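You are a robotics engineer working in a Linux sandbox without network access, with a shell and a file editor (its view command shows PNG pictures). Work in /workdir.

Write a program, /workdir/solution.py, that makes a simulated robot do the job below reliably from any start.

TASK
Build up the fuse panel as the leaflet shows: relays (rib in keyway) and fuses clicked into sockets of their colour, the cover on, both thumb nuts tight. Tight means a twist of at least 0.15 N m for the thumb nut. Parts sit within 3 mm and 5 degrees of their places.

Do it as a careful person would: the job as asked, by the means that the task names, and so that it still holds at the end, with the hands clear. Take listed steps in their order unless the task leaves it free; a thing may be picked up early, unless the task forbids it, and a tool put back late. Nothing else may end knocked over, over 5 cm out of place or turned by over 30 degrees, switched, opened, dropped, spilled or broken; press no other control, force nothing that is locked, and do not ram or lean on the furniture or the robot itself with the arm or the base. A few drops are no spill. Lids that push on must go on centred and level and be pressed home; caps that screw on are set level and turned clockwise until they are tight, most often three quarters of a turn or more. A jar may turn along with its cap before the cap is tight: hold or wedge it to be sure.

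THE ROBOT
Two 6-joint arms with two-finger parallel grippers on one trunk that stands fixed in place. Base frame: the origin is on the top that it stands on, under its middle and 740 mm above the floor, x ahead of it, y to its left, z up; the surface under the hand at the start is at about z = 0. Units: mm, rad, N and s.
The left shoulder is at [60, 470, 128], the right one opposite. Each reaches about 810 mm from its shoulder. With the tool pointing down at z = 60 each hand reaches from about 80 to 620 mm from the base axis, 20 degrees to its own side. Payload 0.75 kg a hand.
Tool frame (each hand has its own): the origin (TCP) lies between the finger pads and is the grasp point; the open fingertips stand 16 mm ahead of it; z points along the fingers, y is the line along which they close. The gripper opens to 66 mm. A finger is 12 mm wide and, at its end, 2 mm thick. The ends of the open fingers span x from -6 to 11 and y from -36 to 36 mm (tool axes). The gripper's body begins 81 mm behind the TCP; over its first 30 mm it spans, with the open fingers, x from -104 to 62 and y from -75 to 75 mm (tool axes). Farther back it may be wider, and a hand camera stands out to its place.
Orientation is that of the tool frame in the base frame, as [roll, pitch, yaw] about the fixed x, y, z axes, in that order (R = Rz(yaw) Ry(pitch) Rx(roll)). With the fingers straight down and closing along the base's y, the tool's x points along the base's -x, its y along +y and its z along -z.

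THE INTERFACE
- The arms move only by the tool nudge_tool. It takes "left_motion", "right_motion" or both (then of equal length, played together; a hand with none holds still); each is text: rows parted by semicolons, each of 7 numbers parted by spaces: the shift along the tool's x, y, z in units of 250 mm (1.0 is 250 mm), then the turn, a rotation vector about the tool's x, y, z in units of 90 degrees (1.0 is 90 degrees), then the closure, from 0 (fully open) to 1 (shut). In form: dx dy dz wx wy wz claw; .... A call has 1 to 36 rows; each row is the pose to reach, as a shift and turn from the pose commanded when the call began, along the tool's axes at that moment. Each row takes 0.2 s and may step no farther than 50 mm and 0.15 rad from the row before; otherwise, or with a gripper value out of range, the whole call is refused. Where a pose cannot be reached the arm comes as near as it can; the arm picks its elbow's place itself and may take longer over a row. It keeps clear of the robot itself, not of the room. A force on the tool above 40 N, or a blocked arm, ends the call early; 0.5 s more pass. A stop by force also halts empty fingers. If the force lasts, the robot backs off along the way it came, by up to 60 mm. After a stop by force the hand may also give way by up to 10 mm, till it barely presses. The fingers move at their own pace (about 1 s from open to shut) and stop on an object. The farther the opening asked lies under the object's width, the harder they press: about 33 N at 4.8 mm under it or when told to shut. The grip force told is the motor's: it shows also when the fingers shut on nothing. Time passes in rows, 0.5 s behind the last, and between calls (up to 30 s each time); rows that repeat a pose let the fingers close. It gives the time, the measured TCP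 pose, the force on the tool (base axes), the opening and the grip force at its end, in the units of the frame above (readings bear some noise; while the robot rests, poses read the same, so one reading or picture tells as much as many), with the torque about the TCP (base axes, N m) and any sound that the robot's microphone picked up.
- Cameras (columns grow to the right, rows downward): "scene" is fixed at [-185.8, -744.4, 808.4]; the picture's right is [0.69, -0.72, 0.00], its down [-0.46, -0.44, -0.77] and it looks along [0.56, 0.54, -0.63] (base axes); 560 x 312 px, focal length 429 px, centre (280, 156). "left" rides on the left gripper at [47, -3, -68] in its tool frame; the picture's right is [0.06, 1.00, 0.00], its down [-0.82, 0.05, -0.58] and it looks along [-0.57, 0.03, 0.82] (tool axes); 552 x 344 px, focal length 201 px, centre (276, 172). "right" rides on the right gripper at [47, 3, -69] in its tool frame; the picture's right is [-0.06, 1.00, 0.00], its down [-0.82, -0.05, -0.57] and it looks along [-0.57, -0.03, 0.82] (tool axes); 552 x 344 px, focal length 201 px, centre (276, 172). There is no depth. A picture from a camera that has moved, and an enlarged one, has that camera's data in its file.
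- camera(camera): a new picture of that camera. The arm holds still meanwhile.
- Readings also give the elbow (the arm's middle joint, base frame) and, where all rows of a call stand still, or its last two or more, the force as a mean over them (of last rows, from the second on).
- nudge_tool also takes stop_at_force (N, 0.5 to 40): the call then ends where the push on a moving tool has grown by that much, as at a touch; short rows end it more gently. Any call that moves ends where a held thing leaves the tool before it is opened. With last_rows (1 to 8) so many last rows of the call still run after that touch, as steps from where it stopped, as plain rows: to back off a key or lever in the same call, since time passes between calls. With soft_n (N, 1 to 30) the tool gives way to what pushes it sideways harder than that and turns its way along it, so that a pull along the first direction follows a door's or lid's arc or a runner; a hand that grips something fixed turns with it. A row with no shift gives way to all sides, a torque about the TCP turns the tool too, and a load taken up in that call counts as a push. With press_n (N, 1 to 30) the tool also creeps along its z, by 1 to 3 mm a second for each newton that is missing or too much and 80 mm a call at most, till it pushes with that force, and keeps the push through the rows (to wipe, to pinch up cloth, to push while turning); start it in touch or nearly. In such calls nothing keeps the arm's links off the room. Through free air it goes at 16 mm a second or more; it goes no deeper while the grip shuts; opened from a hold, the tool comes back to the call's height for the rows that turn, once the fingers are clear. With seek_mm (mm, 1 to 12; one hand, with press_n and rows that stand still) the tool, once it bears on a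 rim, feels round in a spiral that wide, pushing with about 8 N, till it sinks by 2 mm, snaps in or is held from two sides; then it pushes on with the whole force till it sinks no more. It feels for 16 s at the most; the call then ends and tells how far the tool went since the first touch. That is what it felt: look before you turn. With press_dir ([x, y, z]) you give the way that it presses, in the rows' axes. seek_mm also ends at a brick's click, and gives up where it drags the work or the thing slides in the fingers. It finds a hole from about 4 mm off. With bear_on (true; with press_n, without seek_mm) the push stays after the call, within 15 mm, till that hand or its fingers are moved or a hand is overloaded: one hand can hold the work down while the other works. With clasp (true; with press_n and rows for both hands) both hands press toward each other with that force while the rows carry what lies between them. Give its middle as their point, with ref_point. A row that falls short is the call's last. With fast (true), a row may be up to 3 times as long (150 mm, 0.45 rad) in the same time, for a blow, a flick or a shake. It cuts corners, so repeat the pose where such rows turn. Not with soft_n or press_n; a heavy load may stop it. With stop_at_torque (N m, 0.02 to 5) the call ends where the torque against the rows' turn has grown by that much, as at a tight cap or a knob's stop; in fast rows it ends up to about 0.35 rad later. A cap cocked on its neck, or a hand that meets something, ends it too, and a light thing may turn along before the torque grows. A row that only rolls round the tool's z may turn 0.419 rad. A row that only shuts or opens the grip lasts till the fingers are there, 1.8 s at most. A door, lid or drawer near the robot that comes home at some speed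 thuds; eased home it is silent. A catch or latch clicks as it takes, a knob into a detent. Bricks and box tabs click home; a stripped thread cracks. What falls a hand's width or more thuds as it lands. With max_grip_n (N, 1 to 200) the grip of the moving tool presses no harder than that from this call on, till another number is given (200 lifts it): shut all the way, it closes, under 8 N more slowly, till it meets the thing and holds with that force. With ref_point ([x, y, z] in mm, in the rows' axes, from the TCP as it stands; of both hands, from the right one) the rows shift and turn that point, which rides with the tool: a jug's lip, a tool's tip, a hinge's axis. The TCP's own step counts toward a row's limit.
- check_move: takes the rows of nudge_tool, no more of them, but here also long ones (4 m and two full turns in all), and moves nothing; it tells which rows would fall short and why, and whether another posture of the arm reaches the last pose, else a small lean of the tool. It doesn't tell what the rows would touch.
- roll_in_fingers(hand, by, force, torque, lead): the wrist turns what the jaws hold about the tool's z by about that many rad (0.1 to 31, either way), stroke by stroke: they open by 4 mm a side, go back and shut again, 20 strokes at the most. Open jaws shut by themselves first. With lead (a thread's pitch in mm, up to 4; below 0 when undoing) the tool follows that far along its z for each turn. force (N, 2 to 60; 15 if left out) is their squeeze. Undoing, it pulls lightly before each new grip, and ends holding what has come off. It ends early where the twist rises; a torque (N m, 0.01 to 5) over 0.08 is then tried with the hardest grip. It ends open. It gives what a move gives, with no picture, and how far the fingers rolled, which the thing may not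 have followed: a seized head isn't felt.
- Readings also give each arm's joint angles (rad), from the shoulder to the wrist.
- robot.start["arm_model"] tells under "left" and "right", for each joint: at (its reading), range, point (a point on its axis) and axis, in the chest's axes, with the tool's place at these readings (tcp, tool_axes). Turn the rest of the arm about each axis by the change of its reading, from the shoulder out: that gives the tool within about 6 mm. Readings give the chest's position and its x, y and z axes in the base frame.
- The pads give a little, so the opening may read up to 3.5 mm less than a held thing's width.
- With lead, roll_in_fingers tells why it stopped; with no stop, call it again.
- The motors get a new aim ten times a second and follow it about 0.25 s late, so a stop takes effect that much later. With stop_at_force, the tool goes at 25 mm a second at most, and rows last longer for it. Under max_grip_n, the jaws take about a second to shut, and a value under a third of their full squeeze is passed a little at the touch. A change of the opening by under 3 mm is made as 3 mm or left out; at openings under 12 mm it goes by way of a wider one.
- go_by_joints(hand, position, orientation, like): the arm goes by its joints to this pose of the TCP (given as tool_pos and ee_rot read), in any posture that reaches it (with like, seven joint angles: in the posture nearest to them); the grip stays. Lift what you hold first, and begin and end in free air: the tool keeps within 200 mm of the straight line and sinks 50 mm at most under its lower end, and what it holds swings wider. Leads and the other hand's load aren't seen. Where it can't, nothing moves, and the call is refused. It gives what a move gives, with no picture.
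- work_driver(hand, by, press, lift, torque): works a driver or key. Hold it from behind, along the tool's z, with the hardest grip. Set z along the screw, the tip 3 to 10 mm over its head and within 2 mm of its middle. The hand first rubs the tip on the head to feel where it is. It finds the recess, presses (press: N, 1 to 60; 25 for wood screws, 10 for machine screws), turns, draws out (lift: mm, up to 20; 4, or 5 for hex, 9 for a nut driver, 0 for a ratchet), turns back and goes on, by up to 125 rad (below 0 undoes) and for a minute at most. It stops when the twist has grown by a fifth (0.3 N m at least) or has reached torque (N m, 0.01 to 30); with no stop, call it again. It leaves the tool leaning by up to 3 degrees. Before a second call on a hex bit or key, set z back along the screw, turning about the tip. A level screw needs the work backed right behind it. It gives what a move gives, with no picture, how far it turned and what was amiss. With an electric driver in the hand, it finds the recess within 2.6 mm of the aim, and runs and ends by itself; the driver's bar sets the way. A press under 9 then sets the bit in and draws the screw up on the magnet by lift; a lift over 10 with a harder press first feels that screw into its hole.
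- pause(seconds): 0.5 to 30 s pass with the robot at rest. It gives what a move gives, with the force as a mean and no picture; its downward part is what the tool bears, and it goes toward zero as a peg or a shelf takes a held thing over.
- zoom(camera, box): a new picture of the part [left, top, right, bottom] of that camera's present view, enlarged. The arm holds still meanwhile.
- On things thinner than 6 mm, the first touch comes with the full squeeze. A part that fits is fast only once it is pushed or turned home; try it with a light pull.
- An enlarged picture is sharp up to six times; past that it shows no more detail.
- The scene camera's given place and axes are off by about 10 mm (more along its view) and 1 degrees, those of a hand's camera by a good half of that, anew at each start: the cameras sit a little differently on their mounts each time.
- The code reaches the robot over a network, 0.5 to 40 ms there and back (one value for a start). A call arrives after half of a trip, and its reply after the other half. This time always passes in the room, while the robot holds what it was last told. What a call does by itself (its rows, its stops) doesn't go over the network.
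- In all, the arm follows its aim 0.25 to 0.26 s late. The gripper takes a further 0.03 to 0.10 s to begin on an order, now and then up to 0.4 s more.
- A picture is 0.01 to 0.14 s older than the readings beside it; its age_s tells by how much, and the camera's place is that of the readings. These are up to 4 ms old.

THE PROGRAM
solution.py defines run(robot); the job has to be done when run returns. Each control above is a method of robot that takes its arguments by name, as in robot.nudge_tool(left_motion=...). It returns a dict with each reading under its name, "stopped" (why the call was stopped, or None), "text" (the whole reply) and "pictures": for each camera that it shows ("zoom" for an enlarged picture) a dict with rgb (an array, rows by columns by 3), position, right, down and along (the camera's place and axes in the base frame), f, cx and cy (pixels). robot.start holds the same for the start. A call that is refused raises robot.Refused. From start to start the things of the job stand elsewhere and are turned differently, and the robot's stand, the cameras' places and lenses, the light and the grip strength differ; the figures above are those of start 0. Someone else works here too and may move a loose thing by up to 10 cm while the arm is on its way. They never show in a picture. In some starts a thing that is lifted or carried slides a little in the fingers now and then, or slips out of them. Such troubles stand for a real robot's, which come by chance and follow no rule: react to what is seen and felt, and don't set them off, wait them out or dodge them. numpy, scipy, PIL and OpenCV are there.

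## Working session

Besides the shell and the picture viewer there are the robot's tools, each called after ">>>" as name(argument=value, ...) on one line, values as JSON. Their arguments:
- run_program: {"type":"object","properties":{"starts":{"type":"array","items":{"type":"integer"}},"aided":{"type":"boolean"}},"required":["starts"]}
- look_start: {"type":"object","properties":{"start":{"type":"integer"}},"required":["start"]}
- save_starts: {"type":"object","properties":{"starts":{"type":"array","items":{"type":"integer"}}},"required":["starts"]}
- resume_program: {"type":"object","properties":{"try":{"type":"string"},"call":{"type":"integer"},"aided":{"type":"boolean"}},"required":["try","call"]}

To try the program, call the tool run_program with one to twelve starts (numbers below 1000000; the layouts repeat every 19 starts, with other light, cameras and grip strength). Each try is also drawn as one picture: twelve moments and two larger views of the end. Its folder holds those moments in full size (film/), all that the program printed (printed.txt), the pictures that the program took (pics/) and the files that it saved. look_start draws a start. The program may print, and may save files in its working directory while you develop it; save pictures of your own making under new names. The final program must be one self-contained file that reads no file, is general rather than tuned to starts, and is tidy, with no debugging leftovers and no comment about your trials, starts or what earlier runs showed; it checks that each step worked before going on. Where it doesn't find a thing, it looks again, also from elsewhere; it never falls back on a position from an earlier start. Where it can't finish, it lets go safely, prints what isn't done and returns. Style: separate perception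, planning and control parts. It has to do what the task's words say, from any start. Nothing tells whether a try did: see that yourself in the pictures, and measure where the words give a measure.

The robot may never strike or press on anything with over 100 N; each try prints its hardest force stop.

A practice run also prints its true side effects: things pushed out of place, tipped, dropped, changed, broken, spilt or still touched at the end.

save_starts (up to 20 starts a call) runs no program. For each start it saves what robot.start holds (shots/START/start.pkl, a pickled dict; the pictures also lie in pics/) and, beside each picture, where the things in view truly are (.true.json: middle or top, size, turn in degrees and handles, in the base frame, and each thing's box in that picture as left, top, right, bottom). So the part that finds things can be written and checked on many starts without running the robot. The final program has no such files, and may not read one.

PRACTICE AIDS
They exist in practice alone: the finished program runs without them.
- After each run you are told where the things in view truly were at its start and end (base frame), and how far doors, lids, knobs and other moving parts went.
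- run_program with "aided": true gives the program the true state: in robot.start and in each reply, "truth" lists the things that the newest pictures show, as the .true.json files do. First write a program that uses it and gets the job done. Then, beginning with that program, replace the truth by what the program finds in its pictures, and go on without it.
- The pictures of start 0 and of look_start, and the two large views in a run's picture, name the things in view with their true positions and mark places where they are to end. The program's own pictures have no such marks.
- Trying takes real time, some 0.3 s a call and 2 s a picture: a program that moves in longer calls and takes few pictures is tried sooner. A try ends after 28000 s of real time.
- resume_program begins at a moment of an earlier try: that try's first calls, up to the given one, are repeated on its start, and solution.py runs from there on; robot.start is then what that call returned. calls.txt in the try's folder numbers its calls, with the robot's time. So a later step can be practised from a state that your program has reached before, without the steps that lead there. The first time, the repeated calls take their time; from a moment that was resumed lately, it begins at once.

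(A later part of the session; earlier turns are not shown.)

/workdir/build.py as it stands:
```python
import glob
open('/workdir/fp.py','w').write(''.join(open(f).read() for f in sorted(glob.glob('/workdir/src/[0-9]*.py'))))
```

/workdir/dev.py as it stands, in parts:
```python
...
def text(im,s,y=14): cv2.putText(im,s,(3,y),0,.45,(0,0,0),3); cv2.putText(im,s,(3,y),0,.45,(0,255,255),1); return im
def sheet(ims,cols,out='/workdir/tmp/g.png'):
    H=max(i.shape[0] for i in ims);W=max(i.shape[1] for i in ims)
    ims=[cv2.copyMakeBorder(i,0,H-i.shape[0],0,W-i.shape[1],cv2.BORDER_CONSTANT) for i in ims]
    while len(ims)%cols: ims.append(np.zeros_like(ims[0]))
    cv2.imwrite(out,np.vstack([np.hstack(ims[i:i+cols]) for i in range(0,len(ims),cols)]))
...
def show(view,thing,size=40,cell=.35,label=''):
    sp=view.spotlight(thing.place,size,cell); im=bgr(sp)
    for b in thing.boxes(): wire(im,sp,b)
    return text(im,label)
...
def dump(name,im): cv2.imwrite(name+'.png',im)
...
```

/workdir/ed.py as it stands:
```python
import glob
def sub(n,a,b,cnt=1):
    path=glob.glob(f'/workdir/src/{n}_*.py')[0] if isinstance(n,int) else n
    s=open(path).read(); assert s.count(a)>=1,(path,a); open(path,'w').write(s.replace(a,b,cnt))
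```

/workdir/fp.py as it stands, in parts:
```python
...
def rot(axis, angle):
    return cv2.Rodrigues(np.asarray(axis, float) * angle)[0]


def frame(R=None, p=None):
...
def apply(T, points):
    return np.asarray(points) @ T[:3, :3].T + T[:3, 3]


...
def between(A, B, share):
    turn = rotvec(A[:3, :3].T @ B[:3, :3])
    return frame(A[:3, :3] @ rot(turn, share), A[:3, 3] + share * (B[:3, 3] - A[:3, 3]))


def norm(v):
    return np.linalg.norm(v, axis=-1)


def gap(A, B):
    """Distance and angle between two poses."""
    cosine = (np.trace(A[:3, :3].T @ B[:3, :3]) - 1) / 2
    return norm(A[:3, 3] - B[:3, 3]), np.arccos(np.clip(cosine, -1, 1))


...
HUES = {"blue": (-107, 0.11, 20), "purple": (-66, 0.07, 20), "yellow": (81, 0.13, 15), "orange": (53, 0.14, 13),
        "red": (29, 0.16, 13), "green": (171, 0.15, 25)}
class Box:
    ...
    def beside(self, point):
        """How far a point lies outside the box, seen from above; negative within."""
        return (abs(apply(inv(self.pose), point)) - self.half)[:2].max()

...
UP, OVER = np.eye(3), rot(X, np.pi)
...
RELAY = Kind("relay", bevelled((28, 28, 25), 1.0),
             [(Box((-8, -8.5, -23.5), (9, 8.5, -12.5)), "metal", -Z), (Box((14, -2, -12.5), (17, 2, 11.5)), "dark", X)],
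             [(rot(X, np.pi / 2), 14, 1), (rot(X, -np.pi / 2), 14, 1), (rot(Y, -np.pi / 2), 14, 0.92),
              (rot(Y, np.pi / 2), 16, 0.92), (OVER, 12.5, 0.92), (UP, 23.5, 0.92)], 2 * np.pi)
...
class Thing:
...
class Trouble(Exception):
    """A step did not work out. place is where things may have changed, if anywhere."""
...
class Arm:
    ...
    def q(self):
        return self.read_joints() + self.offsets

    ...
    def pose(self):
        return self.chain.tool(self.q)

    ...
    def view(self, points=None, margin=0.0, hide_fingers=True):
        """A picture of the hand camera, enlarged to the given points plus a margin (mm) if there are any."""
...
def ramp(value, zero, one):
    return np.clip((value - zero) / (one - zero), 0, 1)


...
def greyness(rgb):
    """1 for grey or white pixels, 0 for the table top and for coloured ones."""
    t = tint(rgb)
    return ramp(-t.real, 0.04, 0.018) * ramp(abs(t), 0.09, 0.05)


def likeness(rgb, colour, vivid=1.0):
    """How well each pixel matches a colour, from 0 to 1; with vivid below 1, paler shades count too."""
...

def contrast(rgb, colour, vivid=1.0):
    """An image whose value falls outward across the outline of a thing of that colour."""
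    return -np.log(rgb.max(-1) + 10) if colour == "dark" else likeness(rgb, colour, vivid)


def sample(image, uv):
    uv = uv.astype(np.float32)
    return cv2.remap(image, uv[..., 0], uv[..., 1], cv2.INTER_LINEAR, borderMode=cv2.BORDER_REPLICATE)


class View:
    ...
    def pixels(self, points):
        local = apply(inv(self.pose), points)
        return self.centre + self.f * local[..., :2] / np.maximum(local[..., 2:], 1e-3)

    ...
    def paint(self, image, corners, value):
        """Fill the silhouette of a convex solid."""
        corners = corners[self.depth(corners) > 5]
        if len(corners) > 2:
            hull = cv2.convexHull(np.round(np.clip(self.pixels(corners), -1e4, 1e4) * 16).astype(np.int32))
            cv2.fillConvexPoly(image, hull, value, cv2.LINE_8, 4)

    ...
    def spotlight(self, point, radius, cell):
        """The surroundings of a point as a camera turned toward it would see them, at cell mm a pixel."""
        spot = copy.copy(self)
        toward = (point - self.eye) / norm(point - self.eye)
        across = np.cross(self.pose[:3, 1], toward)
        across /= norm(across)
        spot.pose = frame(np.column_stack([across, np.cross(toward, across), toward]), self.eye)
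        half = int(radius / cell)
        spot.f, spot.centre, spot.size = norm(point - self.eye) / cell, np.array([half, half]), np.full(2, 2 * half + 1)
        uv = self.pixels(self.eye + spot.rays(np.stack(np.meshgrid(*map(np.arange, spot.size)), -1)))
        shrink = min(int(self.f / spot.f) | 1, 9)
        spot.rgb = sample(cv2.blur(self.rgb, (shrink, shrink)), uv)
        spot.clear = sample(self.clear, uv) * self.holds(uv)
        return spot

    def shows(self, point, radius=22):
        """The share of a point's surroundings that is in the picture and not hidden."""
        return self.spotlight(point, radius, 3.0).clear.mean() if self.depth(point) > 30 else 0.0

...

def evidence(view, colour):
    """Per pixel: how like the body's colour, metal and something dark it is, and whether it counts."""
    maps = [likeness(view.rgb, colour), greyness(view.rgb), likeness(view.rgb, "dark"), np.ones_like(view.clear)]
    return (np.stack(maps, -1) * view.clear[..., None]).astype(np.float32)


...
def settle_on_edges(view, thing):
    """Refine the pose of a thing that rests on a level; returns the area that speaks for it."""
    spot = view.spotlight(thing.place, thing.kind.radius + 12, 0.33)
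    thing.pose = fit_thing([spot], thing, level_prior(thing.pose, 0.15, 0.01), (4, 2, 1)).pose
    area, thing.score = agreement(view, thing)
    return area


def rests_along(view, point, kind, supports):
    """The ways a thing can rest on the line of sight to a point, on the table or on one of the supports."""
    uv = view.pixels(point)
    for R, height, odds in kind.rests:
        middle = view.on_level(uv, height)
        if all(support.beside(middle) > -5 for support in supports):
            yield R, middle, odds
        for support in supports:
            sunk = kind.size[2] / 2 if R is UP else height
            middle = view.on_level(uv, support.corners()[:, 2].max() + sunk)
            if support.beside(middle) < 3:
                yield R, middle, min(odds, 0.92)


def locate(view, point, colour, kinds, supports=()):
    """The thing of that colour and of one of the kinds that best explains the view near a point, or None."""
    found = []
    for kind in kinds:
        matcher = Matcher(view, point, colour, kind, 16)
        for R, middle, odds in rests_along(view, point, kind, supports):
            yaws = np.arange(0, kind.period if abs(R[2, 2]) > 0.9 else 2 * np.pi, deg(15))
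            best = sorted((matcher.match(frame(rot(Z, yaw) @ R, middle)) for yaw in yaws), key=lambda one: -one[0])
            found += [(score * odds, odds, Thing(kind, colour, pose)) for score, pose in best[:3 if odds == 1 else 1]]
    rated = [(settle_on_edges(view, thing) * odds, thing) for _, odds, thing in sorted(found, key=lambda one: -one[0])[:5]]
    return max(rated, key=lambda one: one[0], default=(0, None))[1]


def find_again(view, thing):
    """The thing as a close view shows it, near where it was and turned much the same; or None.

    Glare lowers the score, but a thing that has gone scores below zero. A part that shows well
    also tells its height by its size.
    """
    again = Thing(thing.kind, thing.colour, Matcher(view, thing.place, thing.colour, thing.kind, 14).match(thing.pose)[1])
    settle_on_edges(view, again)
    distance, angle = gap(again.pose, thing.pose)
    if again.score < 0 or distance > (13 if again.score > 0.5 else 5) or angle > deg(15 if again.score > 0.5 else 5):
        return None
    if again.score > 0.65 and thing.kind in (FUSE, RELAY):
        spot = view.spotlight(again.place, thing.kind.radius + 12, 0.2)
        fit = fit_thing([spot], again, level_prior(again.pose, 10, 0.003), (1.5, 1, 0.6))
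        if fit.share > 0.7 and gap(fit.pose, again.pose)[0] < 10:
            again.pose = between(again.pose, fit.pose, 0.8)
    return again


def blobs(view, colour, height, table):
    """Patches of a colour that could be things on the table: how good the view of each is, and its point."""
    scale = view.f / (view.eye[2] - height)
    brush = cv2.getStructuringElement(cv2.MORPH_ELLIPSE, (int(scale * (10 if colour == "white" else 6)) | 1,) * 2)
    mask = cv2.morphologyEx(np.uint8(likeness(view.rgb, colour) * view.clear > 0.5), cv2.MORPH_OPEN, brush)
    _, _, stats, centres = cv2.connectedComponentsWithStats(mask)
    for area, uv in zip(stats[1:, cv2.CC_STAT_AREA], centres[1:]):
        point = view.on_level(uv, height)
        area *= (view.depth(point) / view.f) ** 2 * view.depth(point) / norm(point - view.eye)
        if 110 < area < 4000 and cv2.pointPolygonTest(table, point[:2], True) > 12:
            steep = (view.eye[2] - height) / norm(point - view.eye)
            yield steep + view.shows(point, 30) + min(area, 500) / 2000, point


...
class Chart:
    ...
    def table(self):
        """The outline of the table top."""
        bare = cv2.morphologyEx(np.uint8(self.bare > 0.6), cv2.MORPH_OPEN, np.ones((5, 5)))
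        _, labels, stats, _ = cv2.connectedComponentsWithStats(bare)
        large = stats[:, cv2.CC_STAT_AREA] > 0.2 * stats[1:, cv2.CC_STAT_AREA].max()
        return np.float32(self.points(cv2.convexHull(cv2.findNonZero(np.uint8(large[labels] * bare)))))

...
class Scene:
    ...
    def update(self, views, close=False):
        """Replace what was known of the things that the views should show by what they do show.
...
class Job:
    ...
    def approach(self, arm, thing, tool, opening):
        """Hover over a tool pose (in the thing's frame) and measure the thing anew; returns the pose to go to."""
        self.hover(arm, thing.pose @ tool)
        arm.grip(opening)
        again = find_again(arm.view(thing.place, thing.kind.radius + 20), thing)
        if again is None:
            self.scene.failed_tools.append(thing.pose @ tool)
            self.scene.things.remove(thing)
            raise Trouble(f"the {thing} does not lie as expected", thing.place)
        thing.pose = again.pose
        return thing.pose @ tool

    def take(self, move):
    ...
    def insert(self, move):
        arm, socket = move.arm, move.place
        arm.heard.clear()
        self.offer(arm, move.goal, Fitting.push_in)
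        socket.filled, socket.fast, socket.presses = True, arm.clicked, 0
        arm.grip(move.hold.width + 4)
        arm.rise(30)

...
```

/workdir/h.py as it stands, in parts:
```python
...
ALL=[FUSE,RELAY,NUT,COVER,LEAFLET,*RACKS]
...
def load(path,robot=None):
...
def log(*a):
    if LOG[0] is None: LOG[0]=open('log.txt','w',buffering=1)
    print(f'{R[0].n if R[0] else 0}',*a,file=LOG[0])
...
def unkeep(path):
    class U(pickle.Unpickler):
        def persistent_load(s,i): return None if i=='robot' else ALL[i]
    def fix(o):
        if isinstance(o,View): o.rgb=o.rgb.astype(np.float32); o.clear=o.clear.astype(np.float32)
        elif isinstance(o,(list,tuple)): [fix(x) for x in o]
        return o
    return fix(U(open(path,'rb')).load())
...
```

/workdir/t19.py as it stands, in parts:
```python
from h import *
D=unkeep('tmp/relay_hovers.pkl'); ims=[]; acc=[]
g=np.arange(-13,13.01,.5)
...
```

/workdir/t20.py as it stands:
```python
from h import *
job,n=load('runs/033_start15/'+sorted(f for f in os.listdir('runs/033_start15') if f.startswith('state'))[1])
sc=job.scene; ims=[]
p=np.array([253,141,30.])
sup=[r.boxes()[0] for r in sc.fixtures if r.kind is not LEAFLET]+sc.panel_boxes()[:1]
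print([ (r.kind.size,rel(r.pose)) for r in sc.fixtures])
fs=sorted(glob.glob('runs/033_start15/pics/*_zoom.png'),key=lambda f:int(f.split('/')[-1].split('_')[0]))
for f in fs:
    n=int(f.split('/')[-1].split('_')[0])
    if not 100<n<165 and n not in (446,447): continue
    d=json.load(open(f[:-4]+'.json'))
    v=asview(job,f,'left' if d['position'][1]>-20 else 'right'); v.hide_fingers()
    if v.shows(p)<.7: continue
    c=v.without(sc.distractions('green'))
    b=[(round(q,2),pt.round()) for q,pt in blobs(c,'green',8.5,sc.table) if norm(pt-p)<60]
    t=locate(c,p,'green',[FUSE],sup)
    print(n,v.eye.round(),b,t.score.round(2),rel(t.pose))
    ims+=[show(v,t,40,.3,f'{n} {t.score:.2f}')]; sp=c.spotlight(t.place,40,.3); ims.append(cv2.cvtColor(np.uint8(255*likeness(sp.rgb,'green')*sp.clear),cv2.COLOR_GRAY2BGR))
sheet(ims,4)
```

View /workdir/tmp/g.png

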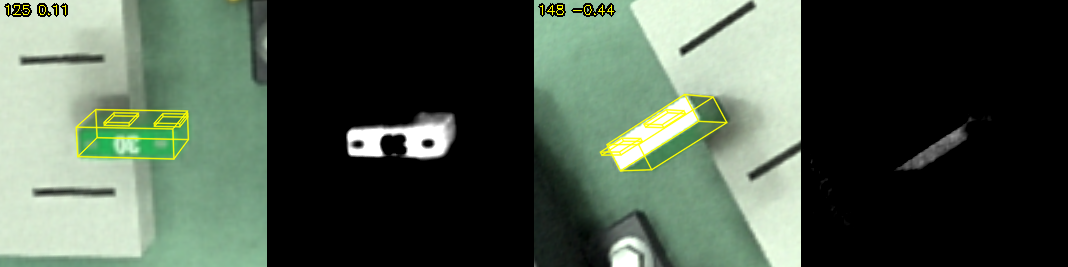

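```bash
cd /workdir; export OMP_NUM_THREADS=1 OPENBLAS_NUM_THREADS=1; cp -r src old/src_ctx6; cp fp.py old/fp_ctx6.py; python3 - <<'E'
from ed import sub
sub(4,'''def contrast(rgb, colour, vivid=1.0):
    """An image whose value falls outward across the outline of a thing of that colour."""
    return -np.log(rgb.max(-1) + 10) if colour == "dark" else likeness(rgb, colour, vivid)
''','''def disc(diameter):
    return cv2.getStructuringElement(cv2.MORPH_ELLIPSE, (int(diameter) | 1,) * 2)


def patches(rgb, colour, scale):
    """The likeness to a colour, with the print on coloured parts filled in; scale is in pixels a mm."""
    plain = likeness(rgb, colour).astype(np.float32)
    return cv2.morphologyEx(plain, cv2.MORPH_CLOSE, disc(6 * scale)) if colour in HUES else plain


def contrast(rgb, colour):
    """An image whose value falls outward across the outline of a thing of that colour."""
    return -np.log(rgb.max(-1) + 10) if colour == "dark" else likeness(rgb, colour)
''')
sub(4,'''        half = int(radius / cell)
        spot.f,''','''        half, spot.cell = int(radius / cell), cell
        spot.f,''')
sub(4,'''def evidence(view, colour):
    """Per pixel: how like the body's colour, metal and something dark it is, and whether it counts."""
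    maps = [likeness(view.rgb, colour), greyness(view.rgb), likeness(view.rgb, "dark"), np.ones_like(view.clear)]
    return (np.stack(maps, -1) * view.clear[..., None]).astype(np.float32)
''','''def evidence(spot, colour):
    """Per pixel of a spotlight: how like the body's colour, metal and something dark it is, and whether it counts."""
    body = patches(spot.rgb, colour, 1 / spot.cell)
    grey = greyness(spot.rgb) * (1 - body * (colour in HUES))
    maps = [body, grey, likeness(spot.rgb, "dark"), np.ones_like(spot.clear)]
    return (np.stack(maps, -1) * spot.clear[..., None]).astype(np.float32)
''')
sub(4,'''def rests_along(view, point, kind, supports):''','''def relay_print():
    """The two lines printed on a relay's top, at two pixels a mm. The rib lies below them."""
    lines = []
    for words in ("12 V", "40 A"):
        ink = cv2.putText(np.zeros((200, 500), np.uint8), words, (30, 150), cv2.FONT_HERSHEY_SIMPLEX, 4, 255, 18)
        x, y, width, height = cv2.boundingRect(ink)
        lines.append(np.pad(cv2.resize(ink[y:y + height, x:x + width], (32, 12), interpolation=cv2.INTER_AREA), 2))
    return cv2.GaussianBlur(np.float32(np.vstack(lines)), (0, 0), 1.0)


RELAY_PRINT = relay_print()


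def read_print(view, thing):
    """Turn a relay about its z as its print tells. Returns how well that shows, or None if its top cannot be seen."""
    top = apply(thing.pose, thing.kind.size / 2 * Z)
    if thing.kind is not RELAY or (view.eye - top) @ thing.pose[:3, 2] < 0.45 * norm(view.eye - top) or view.shows(top, 10) < 0.9:
        return None
    spot, steps = view.spotlight(top, 18, 0.5), np.arange(-11.5, 12, 0.5)
    face = np.stack(np.meshgrid(steps, steps, [0], indexing="ij"), -1)[:, :, 0]
    ink = sample(spot.rgb[..., 1], spot.pixels(top + face @ thing.pose[:3, :3].T)) * (-1 if thing.colour == "white" else 1)
    ink = cv2.GaussianBlur(ink, (0, 0), 0.8) - cv2.GaussianBlur(ink, (0, 0), 8)
    matches = [cv2.matchTemplate(ink, np.rot90(RELAY_PRINT, k).copy(), cv2.TM_CCOEFF_NORMED).max() for k in range(4)]
    if max(matches) > 0.55:
        thing.pose = thing.pose @ frame(rot(Z, np.argmax(matches) * np.pi / 2))
    return max(matches)


def rests_along(view, point, kind, supports):''')
sub(4,'''            if support.beside(middle) < 3:
''','''            if support.beside(middle) < (12 if R is UP else 3):
''')
sub(4,'''            found += [(score * odds, odds, Thing(kind, colour, pose)) for score, pose in best[:3 if odds == 1 else 1]]
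    rated = [(settle_on_edges(view, thing) * odds, thing) for _, odds, thing in sorted(found, key=lambda one: -one[0])[:5]]
    return max(rated, key=lambda one: one[0], default=(0, None))[1]
''','''            found += [(score * odds, odds, Thing(kind, colour, pose)) for score, pose in best[:3 if odds == 1 else 1]]
    rated = []
    for rank, (_, odds, thing) in enumerate(sorted(found, key=lambda one: -one[0])):
        if rank < 5 or thing.pose[2, 2] > 0.9:
            area = settle_on_edges(view, thing)
            rated.append((area * odds * (1 + 0.35 * ramp(read_print(view, thing) or 0, 0.45, 0.7)), thing))
    return max(rated, key=lambda one: one[0], default=(0, None))[1]
''')
sub(4,'''    Glare lowers the score, but a thing that has gone scores below zero. A part that shows well
    also tells its height by its size.
''','''    Glare lowers the score, but a thing that has gone scores below zero. A part that shows well
    also tells its height by its size, and a relay tells by its print where its rib is.
''')
sub(4,'''            again.pose = between(again.pose, fit.pose, 0.8)
    return again
''','''            again.pose = between(again.pose, fit.pose, 0.8)
    legible = read_print(view, again)
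    return again if legible is None or legible > 0.45 else None
''')
sub(4,'''    brush = cv2.getStructuringElement(cv2.MORPH_ELLIPSE, (int(scale * (10 if colour == "white" else 6)) | 1,) * 2)
    mask = cv2.morphologyEx(np.uint8(likeness(view.rgb, colour) * view.clear > 0.5), cv2.MORPH_OPEN, brush)
''','''    mask = np.uint8(patches(view.rgb, colour, scale) * view.clear > 0.5)
    mask = cv2.morphologyEx(mask, cv2.MORPH_OPEN, disc(scale * (10 if colour == "white" else 6)))
''')
sub(8,'''        thing.pose = again.pose
        return thing.pose @ tool
''','''        turned, thing.pose = gap(again.pose, thing.pose)[1] > 1, again.pose
        if turned:
            raise Trouble(f"the rib of the {thing} is on another side")
        return thing.pose @ tool
''')
E
python3 build.py; python3 t20.py; cat > t21.py <<'E'
from h import *
D=unkeep('tmp/relay_hovers.pkl'); res=[]
for f,v,t,ok in D:
    p=t.pose.copy(); m=read_print(v,t)
    if m is not None: res.append((round(float(m),2),round(np.degrees(gap(p,t.pose)[1])),f[5:-4].replace('_start','/').replace('hov',''),t.colour[:2],ok))
res.sort()
print([r for r in res if r[0]<.78]); print(len(res),np.percentile([r[0] for r in res],[25,50,75])); print([(r[1],r[2]) for r in res if r[1]])
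E
python3 t21.py
```

```text
[(array([190, 420, 282]), '[599.9 -52.8   0. ] [-0.   0.  -0.7]'), (array([168., 120.,  21.]), '[289.2 209.1  10.5] [-0.  -0.   0.8]'), (array([260.,  48.,  21.]), '[321.1 329.9  10.5] [-0. -0.  1.]')]
125 [337.  57. 367.] [(2.02, array([241., 142.,   8.]))] 0.24 [246.5 146.6  23.1] [ 0.1 -0.1 -0.9]
148 [326. 275. 367.] [] -0.43 [243.5 136.4  10.9] [-180.    -1.     0.1]
[(0.12, 0, '030/7/0133', 'bl', False), (0.22, 0, '033/9/0725', 'pu', True), (0.26, 0, '033/9/0174', 'pu', False), (0.29, 0, '033/12/0539', 'pu', True), (0.3, 0, '033/12/0646', 'pu', True), (0.3, 0, '033/9/0198', 'pu', True), (0.46, 0, '030/1/0430', 'wh', True), (0.47, 0, '033/12/0615', 'pu', True), (0.59, 180, '030/1/0208', 'pu', True), (0.61, 180, '030/1/0624', 'bl', True), (0.75, 90, '033/9/1074', 'pu', True)]
115 [0.87 0.88 0.89]
[(180, '030/1/0208'), (180, '030/1/0624'), (90, '033/9/1074'), (90, '033/12/0855'), (90, '033/12/0775'), (90, '033/9/0654'), (180, '033/12/0329'), (180, '033/12/0452'), (180, '033/12/0522'), (90, '033/12/0695'), (90, '033/12/0555'), (90, '033/9/0230'), (180, '033/12/0389'), (90, '033/9/0258'), (90, '033/9/0406'), (90, '033/9/0420'), (90, '033/9/0669'), (90, '033/9/0690'), (90, '033/9/0216'), (90, '033/9/0243'), (90, '033/9/0337'), (90, '033/9/0452'), (90, '033/9/0497'), (90, '033/9/0592'), (90, '033/9/0639'), (90, '033/9/0743'), (90, '033/9/0760'), (90, '033/9/0773'), (90, '033/9/1016')]
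```

View /workdir/tmp/g.png

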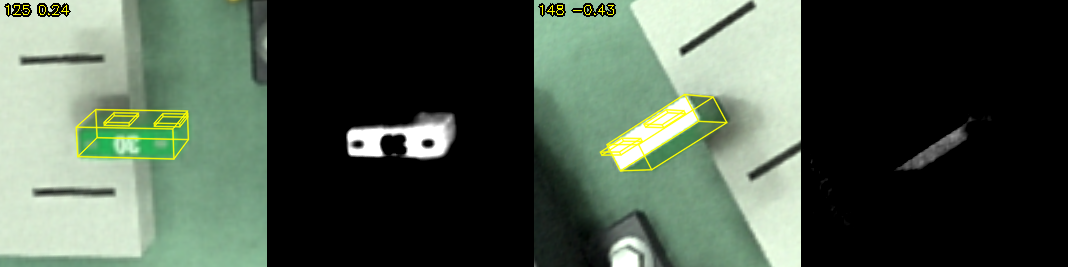

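```bash
cd /workdir; export OMP_NUM_THREADS=1 OPENBLAS_NUM_THREADS=1; cat runs/033_start15/pics/125_zoom.json; echo; ls runs/030_start7/ | grep -c upd; ls runs/030_start7/pics | wc -l; python3 - <<'E'
from ed import sub
sub(4,'''# Rows: elsewhere, body, metal, dark trimming, around the metal, around the body.
TEMPLATE_WEIGHTS = np.float32([[0, 0, 0, 0], [1, 0, 0, -0.45], [0, 0.7, 0, -0.3], [0, 0, 1.5, -0.6],
                               [-0.3, -0.25, 0, 0], [-0.7, 0, 0, 0]])
''','''# Rows: elsewhere, body, metal, dark trimming, around the metal, around the body, faces that mirror the table.
TEMPLATE_WEIGHTS = np.float32([[0, 0, 0, 0], [1, 0, 0, -0.45], [0, 0.7, 0, -0.3], [0, 0, 1.5, -0.6],
                               [-0.3, -0.25, 0, 0], [-0.7, 0, 0, 0], [0.4, 0, 0, -0.1]])
''')
sub(4,'''        if layer is None:
            view.paint(label, apply(pose, kind.body), 1)
''','''        if layer is None:
            view.paint(label, apply(pose, kind.body), 1)
            for side in grazed:
                view.paint(label, apply(pose, kind.body[kind.body @ side > abs(side) @ kind.size / 2 - 0.1]), 6)
''')
sub(4,'''    for layer in (False, None, True):
''','''    grazed = [side for side in (X, -X, Y, -Y, Z, -Z) if 0 < eye @ side - abs(side) @ kind.size / 2 < 0.4 * norm(eye)]
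    for layer in (False, None, True):
''')
sub(4,'''    for inside, around in ((2, 4), (1, 5)):
        label[(cv2.dilate(np.uint8(label == inside), brush) > 0) & (label == 0)] = around
''','''    for inside, around in (([2], 4), ([1, 6], 5)):
        label[(cv2.dilate(np.uint8(np.isin(label, inside)), brush) > 0) & (label == 0)] = around
''')
sub(4,"    if max(matches) > 0.55:","    if max(matches) > 0.68:")
sub(4,"legible is None or legible > 0.45","legible is None or legible > 0.6")
E
python3 build.py; python3 t20.py
```

```text
{"position": [325.1, 56.2, 384.1], "right": [0.096, -0.9923, 0.079], "down": [-0.9114, -0.0558, 0.4078], "along": [-0.4002, -0.1112, -0.9096], "f": 401.6, "cx": 496.8, "cy": 344.0, "age_s": 0.134}
100
0
[(array([190, 420, 282]), '[599.9 -52.8   0. ] [-0.   0.  -0.7]'), (array([168., 120.,  21.]), '[289.2 209.1  10.5] [-0.  -0.   0.8]'), (array([260.,  48.,  21.]), '[321.1 329.9  10.5] [-0. -0.  1.]')]
125 [337.  57. 367.] [(2.02, array([241., 142.,   8.]))] 0.46 [246.5 146.6  23.1] [ 0.1 -0.1 -0.9]
148 [326. 275. 367.] [] -0.3 [243.5 136.4  10.9] [-180.    -1.1    0.1]ls: cannot access 'runs/030_start7/pics': No such file or directory
```

View /workdir/tmp/g.png

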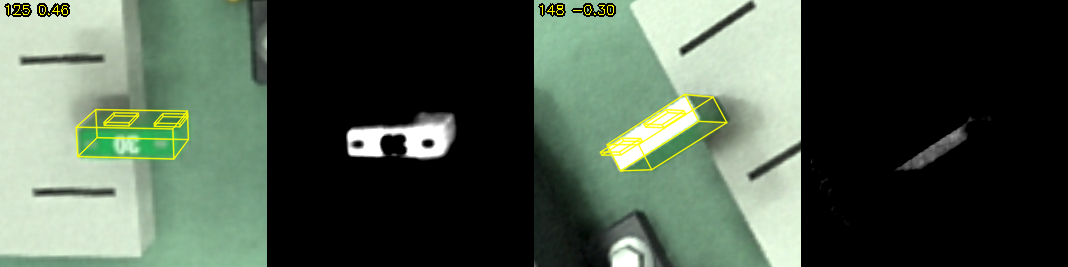

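```bash
cd /workdir; export OMP_NUM_THREADS=1 OPENBLAS_NUM_THREADS=1; python3 - <<'E'
from ed import sub
sub(2,"(OVER, 10.85, 0.92), (UP, 23.15, 0.92)],","(OVER, 10.85, 0.85), (UP, 23.15, 0.6)],")
sub(4,"                yield R, middle, min(odds, 0.92)","                yield R, middle, 0.95 if R is UP else min(odds, 0.92)")
E
python3 build.py; mkdir -p tmp/oldmod; cp old/fp_ctx6.py tmp/oldmod/fp.py; cat > t22.py <<'E'
"""regression of update(): t22.py old|new"""
import sys
if sys.argv[1]=='old': sys.path.insert(0,'/workdir/tmp/oldmod')
from h import *
res={}
fs=sorted(glob.glob('runs/033_start*/upd*.pkl'))
fs=[f for i,f in enumerate(fs) if not(('start9/' in f or 'start12/' in f) and i%3)]
for f in fs:
    views,sc,close=unkeep(f); t0=time.time(); sc.update(views,close)
    res[f]=([(str(t),t.pose,t.score) for t in sc.things if max(v.shows(t.place) for v in views)>.8],time.time()-t0)
pickle.dump(res,open(f'tmp/reg_{sys.argv[1]}.pkl','wb')); print(len(res),sum(r[1] for r in res.values()))
E
(python3 t22.py old & python3 t22.py new; wait)
```

```text
164 166.02214431762695
164 184.72643947601318
```

```bash
cd /workdir; export OMP_NUM_THREADS=1 OPENBLAS_NUM_THREADS=1; cat > t23.py <<'E'
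from h import *
A,B=(pickle.load(open(f'tmp/reg_{k}.pkl','rb')) for k in ('old','new')); ims=[]; ds=[]
K={k.name:k for k in ALL}
def T(n,p): return Thing(K[n.split(' ',1)[1]],n.split()[0],p)
def same(n,p,q):
    if norm(p[:3,3]-q[:3,3])>3: return False
    if 'relay' in n: return gap(p,q)[1]<.15
    if 'nut' in n: return abs(p[:3,2]@q[:3,2])>.9
    return p[:3,2]@q[:3,2]>.98 and abs(p[:3,1]@q[:3,1])>.98
for f in A:
    a,b=A[f][0],B[f][0]; views=None
    for tag,one,two in (('old',a,b),('new',b,a)):
        for n,p,s in one:
            m=[s2 for n2,q,s2 in two if n2==n and same(n,p,q)]
            if m: ds.append(m[0]-s) if tag=='old' else 0
            else:
                views=views or unkeep(f)[0]; v=max(views,key=lambda v:v.shows(p[:3,3]))
                ims.append(text(show(v,T(n,p),32,.42,f'{tag} {s:.2f} z{p[2,3]:.0f}'),f[14:-4].replace('upd',''),145))
print(len(ds),np.mean(ds),len(ims)); sheet(ims[:80],10)
E
python3 t23.py
```

```text
215 0.011711746 43
```

View /workdir/tmp/g.png

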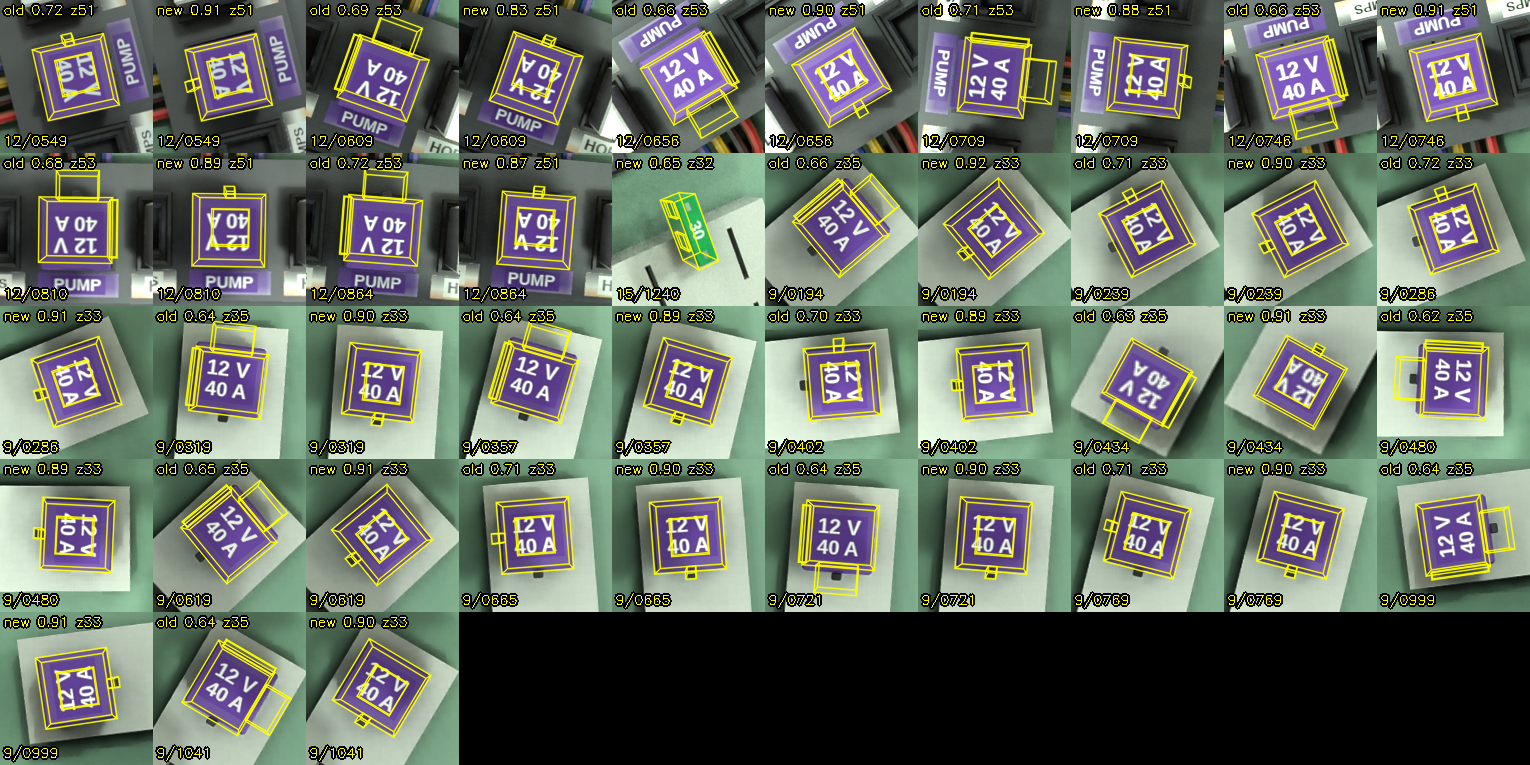

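```bash
cd /workdir; for s in 1 3 4 6 8 12; do echo "== $s"; n=$(grep -n -m1 "take dark thumb" runs/033_start$s/log.txt | cut -d: -f1); sed -n "$n,\$p" runs/033_start$s/log.txt | grep "start_thread\|TROUBLE\|FITTED\| hand " | cut -c1-120 | tr '\n' '|' | sed 's/start_thread/ST/g; s/  */ /g' | fold -w 2000; echo; done
```

```text
== 1
1462 hand 0.72 [-0.2 0.4 -0.2] [1.1 1.1 0. ]|1477 ST False [ 8.3 -1.8 4.5] [-0.4 -1.6 0.5] z0 99.4|1484 hand 0.72 [ 0. -0. 0.4] [-0.7 -0.7 -0. ]|1495 ST False [ 5. -0.9 4.4] [-0.3 -0.8 -0.2] z0 99.0|1502 hand 0.71 [0. 0. 0.] [0. 0. 0.]|1520 ST False [ 3. -1.2 3.3] [-0.3 -0.7 0.5] z0 99.0|1521 TROUBLE the dark thumb nut does not go into its place|1554 hand 0.74 [-0.3 -1.4 -0.8] [-1.9 0. 0. ]|1568 ST False [-2.1 3.5 2.4] [0.8 0.3 0.4] z0 100.0|1575 hand 0.71 [0. 0. 0.] [1.6 0. 0. ]|1593 ST False [-2.6 5.2 4.3] [1. 0.6 0.7] z0 100.0|1600 hand 0.71 [0.2 0.1 0.4] [0. 0. 0.]|1613 ST False [-3.5 4.3 3.5] [0.9 0.5 0.1] z0 99.6|1614 TROUBLE the dark thumb nut does not go into its place|1646 hand 0.70 [-0.4 0. -0.7] [-0.4 -0.8 0. ]|1663 ST False [-4.4 1.2 2.8] [ 0.2 0.6 -0.4] z0 99.9|1670 hand 0.71 [-0.1 0.1 -0.1] [-0.2 -0.3 -0. ]|1682 ST False [-4.5 0.4 5.1] [0.3 0.6 0.2] z0 100.0|1689 hand 0.72 [0. 0. 0.] [ 0.2 0.3 -0. ]|1704 ST True [-0.1 0.6 -3. ] [ 0.9 -0.7 67.9] z0 100.0|1726 FITTED right thumb nut True|1751 hand 0.70 [ 0.1 -1. -0.5] [-1.5 -0.4 0. ]|1766 ST False [-1.6 3.7 7.9] [0.6 0.8 0.1] z0 99.8|1773 hand 0.73 [0. 0. 0.] [0. 0. 0.]|1782 ST True [ 0.2 -1.3 -3.5] [-0.4 -1.8 68.4] z0 99.8|1814 FITTED left thumb nut True|
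== 3
1261 hand 0.71 [ 0.4 -0.4 0.3] [-0.2 -0.2 0. ]|1272 ST True [ 0. -0.7 -2.4] [ 0.4 -0.3 68.3] z0 98.8|1293 FITTED right thumb nut True|1333 hand 0.66 [-0.2 0.1 -0.1] [-0.9 0. 0. ]|1348 ST False [-1.9 6.7 7.8] [ 1.4 1. -0.5] z0 99.2|1355 hand 0.69 [0. 0. 0.] [-0.4 0. 0. ]|1366 ST False [-1.2 5.6 6.9] [ 1.2 0.6 -0.5] z0 99.2|1373 hand 0.69 [0. 0. 0.] [0. 0. 0.]|1384 ST False [-1.2 4.1 6.9] [1. 0.8 0.3] z0 99.2|1385 TROUBLE the dark thumb nut does not go into its place|1417 hand 0.65 [-0.5 0.4 1. ] [0.3 1. 0. ]|1426 ST True [-0.8 0.8 -4. ] [-1.1 0.1 68.3] z0 98.1|1477 FITTED left thumb nut True|
== 4
1493 hand 0.69 [ 0.1 -0.1 0.2] [-0.3 0.2 0. ]|1506 ST False [ 0.4 -3.9 4.1] [-0.8 -0.1 0.4] z0 98.8|1513 hand 0.66 [ 0. 0. -0.4] [0. 0. 0.]|1528 ST False [ 0.4 -3.7 3. ] [-0.8 0. 0.1] z0 99.2|1535 hand 0.64 [-0.2 -0.4 0.7] [-0.5 0.3 -0. ]|1545 ST True [ 0.1 0.7 -2.5] [-0.6 -0.9 68. ] z0 98.6|1565 FITTED right thumb nut True|1601 hand 0.68 [ 0.8 -0.3 1.5] [-0. -2.7 0. ]|1612 ST True [ 1.1 0. -5. ] [ 3. -0.5 67.9] z0 97.7|1632 FITTED left thumb nut True|
== 6
1335 hand 0.65 [-0.1 0.1 1.1] [-0.5 -0.9 0. ]|1346 ST False [-2.8 0.9 3.4] [0.2 0.9 0. ] z0 98.1|1353 hand 0.69 [-0.5 0.1 0.6] [ 0.6 1. -0. ]|1363 ST True [ 0.5 -0.1 -3.2] [-0.1 0.1 68.1] z0 97.5|1385 FITTED right thumb nut True|1408 hand 0.69 [ 0. -0.7 -0.8] [-1.3 0. 0. ]|1420 ST True [ 1.9 0.3 -5.2] [-0.3 -1.5 68.1] z0 100.0|1445 FITTED left thumb nut True|
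== 8
1316 hand 0.67 [ 0.9 -0.3 -1.3] [-0. -0.9 0. ]|1330 ST True [ 0.3 0.5 -3.5] [ 0.8 -0.3 68. ] z0 100.5|1350 FITTED left thumb nut True|1375 hand 0.72 [ 0.2 -0.2 0.2] [-0.6 -0.2 -0. ]|1390 ST False [-4.7 3.1 5.3] [0.6 0.8 0.7] z0 99.0|1397 hand 0.72 [ 0.1 -0.3 -0.3] [-0.9 -0.2 -0. ]|1407 ST False [-3.2 0.8 3.1] [0.2 0.3 0.2] z0 99.4|1414 hand 0.71 [0. 0. 0.] [0.2 0.1 0. ]|1432 ST False [-2.8 0.7 3.7] [0.6 0.8 0.5] z0 99.2|1433 TROUBLE the dark thumb nut does not go into its place|1463 hand 0.68 [-0.1 0.2 0.6] [-0.3 -0.5 0. ]|1475 ST False [-2. -0.1 3.1] [ 0.1 0.4 -0.1] z0 98.5|1482 hand 0.69 [-0.4 0.4 0.6] [0.3 0.5 0. ]|1496 ST False [-3. -0.2 4.5] [0.3 0.9 0.3] z0 98.0|1503 hand 0.70 [ 0.3 -0.4 -0.4] [-0.4 -0.8 -0. ]|1517 ST False [-3.9 -0.9 5.3] [-0.1 1.1 -0.2] z0 98.3|1518 TROUBLE the dark thumb nut does not go into its place|1549 hand 0.72 [ 1. -0.4 0.4] [-0.2 -0.3 0. ]|1558 ST True [ 0.1 -0.7 -3.1] [ 0.2 -0.4 68.2] z0 98.7|1578 FITTED right thumb nut True|
== 12
1940 hand 0.67 [ 0.5 -0.5 -0.3] [0. 0. 0.]|1949 ST True [-0.3 0.5 -3.4] [ 0. 0.1 68.3] z0 99.5|1973 FITTED right thumb nut True|2004 hand 0.63 [ 0.2 -0.5 1. ] [-3.6 0. 0. ]|2015 ST True [ 0.9 0.2 -4.2] [-0.1 -4.2 68. ] z0 98.0|2039 FITTED left thumb nut True|
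```

```bash
cd /workdir; n=$(grep -n -m1 "take dark thumb" runs/033_start8/log.txt | cut -d: -f1); sed -n "$n,+62p" runs/033_start8/log.txt | cut -c1-150
```

```text
1289  take dark thumb nut [381.   9.  10.] left cost 0.6 open 38 tilt 0 -> left thumb nut
1295   hover 0.47 dz 0.0 [-0.5  1.3  0. ] [-0.1  0.  -2.4]
1299    settle x3 [-0.1  0.6 -0.4] F [ 2.3 -5.2  0. ]
1306    settle x6 [-0.6 -0.2  0. ] F [ 0.1 -0.5 -1.7]
1307    shut 22.5
1308   width 22.5
1316   hand 0.67 [ 0.9 -0.3 -1.3] [-0.  -0.9  0. ]
1317   labels 41 0.67 [-0.3 -0.  -0. ] [-0.  0.  0.]
1324    settle x6 [-0.1  0.1  0.6] F [-0.1 -1.  -1.4]
1326    press 6 z 99.9 moved [ 0.1 -0.1 -0. ] F [-0.5 -0.2  4.3] w 22.5
1328    roll 5.1 [272.2  76.1  96.7] q5 2.447 lag 0.007 [0.01, 0.1, 0.0] 22.5
1329    press 14 z 96.7 moved [ 0.3 -0.1  0.4] F [ -1.4   3.3 -16.7] w 22.5
1330    press 0 z 97.1 moved [-0.4 -0.3 -0.1] F [-0.5 -0.4  1.2] w 22.5
1330   start_thread True [ 0.3  0.5 -3.5] [ 0.8 -0.3 68. ] z0 100.5
1331   screw False 10.402 [271.8  75.2  93.1] 35.7 0.25
1334    settle x0 [0.8 0.3 0.6] F [-1.7  2.5 -0.9]
1335   screw False 10.402 [271.8  76.5  89.6] 35.7 1.21
1338    settle x0 [-0.1  0.  -0.8] F [ 0.8 -1.4 -1.3]
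1339   screw False 10.402 [279.1  76.1  86.5] 65.9 2.13
1343    settle x1 [-0.3 -0.4 -0.9] F [ 2.2 -4.  -0.4]
1344    STOP roll_in_fingers the twist at the wrist rose to the torque asked for
1344   screw True 2.094 [270.3  72.7  86.5] 65.7 0.88
1345    shut 22.5
1348   withstands True 4 turned 0.008 lag 0.028 [-0.15, -0.05, 0.23] 22.5
1350   FITTED left thumb nut True
1350 == advance sim 2020 wall 1530
1356   update 0.2s ['dat 0.88 [ 134 -255   10]'] missing []
1356 == advance sim 2029 wall 1537
1356  take dark thumb nut [ 134. -255.   10.] right cost 0.5 open 38 tilt 0 -> right thumb nut
1360   hover 0.78 dz 0.0 [-0.1 -0.1  0. ] [ 0.  -0.  -1.9]
1362    settle x1 [0.2 0.2 0.1] F [0.1 0.  1.3]
1364    settle x1 [-0.2  0.1  0.1] F [1.  0.  1.9]
1365    shut 22.3
1366   width 22.3
1375   hand 0.72 [ 0.2 -0.2  0.2] [-0.6 -0.2 -0. ]
1376   labels 39 0.53 [ 0.1  0.  -0.1] [ 0. -0. -0.]
1382    settle x5 [-0.2  0.3 -0.6] F [ 0.5  0.8 -2.3]
1384    press 6 z 98.6 moved [0. 0. 0.] F [-0.3 -0.7  7.6] w 22.3
1386    roll 5.1 [ 273.3 -171.4   98.6] q5 2.645 lag 0.006 [0.06, -0.03, 0.0] 22.3
1387    press 14 z 98.6 moved [2.4 3.7 5.3] F [-0.1  0.8 -1.1] w 22.3
1388    press 0 z 103.9 moved [0.3 0.3 0.2] F [ 0.5  1.2 -0.4] w 22.3
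1390    roll -5.1 [ 275.8 -167.4  104.3] q5 -2.459 lag -0.001 [0.08, -0.06, 0.0] 22.3
1390   start_thread False [-4.7  3.1  5.3] [0.6 0.8 0.7] z0 99.0
1397   hand 0.72 [ 0.1 -0.3 -0.3] [-0.9 -0.2 -0. ]
1398   labels 38 0.49 [-0.3  0.2  0.1] [-0. -0. -0.]
1399    settle x0 [ 0.3 -0.3  0.2] F [0.5 0.1 1.3]
1401    press 6 z 98.9 moved [-0.  0. -0.] F [0.7 1.1 7.8] w 22.3
1403    roll 5.1 [ 271.7 -172.    97.1] q5 2.659 lag 0.005 [-0.1, 0.07, -0.03] 22.3
1404    press 14 z 97.1 moved [1.9 2.6 4.8] F [ 0.1  0.6 -1.7] w 22.3
1405    press 0 z 101.9 moved [0.1 0.4 0.5] F [0.6 1.  0.8] w 22.3
1407    roll -5.1 [ 273.2 -168.6  102.5] q5 -2.437 lag 0.0 [-0.06, 0.03, 0.0] 22.3
1407   start_thread False [-3.2  0.8  3.1] [0.2 0.3 0.2] z0 99.4
1414   hand 0.71 [0. 0. 0.] [0.2 0.1 0. ]
1415   labels 39 0.51 [-0.1  0.1 -0.1] [ 0. -0. -0.]
1424    settle x8 [ 0.2 -0.5 -0.8] F [2.4 2.9 0.1]
1426    press 6 z 99.6 moved [-0.2 -0.5 -0.5] F [1.4 1.1 1.2] w 22.3
1428    roll 5.1 [ 271.5 -173.1   97.1] q5 2.647 lag 0.012 [0.08, -0.07, 0.02] 22.3
1429    press 14 z 97.1 moved [1.5 2.6 5. ] F [-0.1 -0.5 -2.1] w 22.3
1430    press 0 z 102.1 moved [0.4 0.7 0.6] F [-0.3 -0.8 -0.8] w 22.3
1432    roll -5.1 [ 273.4 -169.2  102.9] q5 -2.445 lag -0.005 [-0.1, 0.05, -0.02] 22.3
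1432   start_thread False [-2.8  0.7  3.7] [0.6 0.8 0.5] z0 99.2
1433   TROUBLE the dark thumb nut does not go into its place
1434 == advance sim 2121 wall 1610
```

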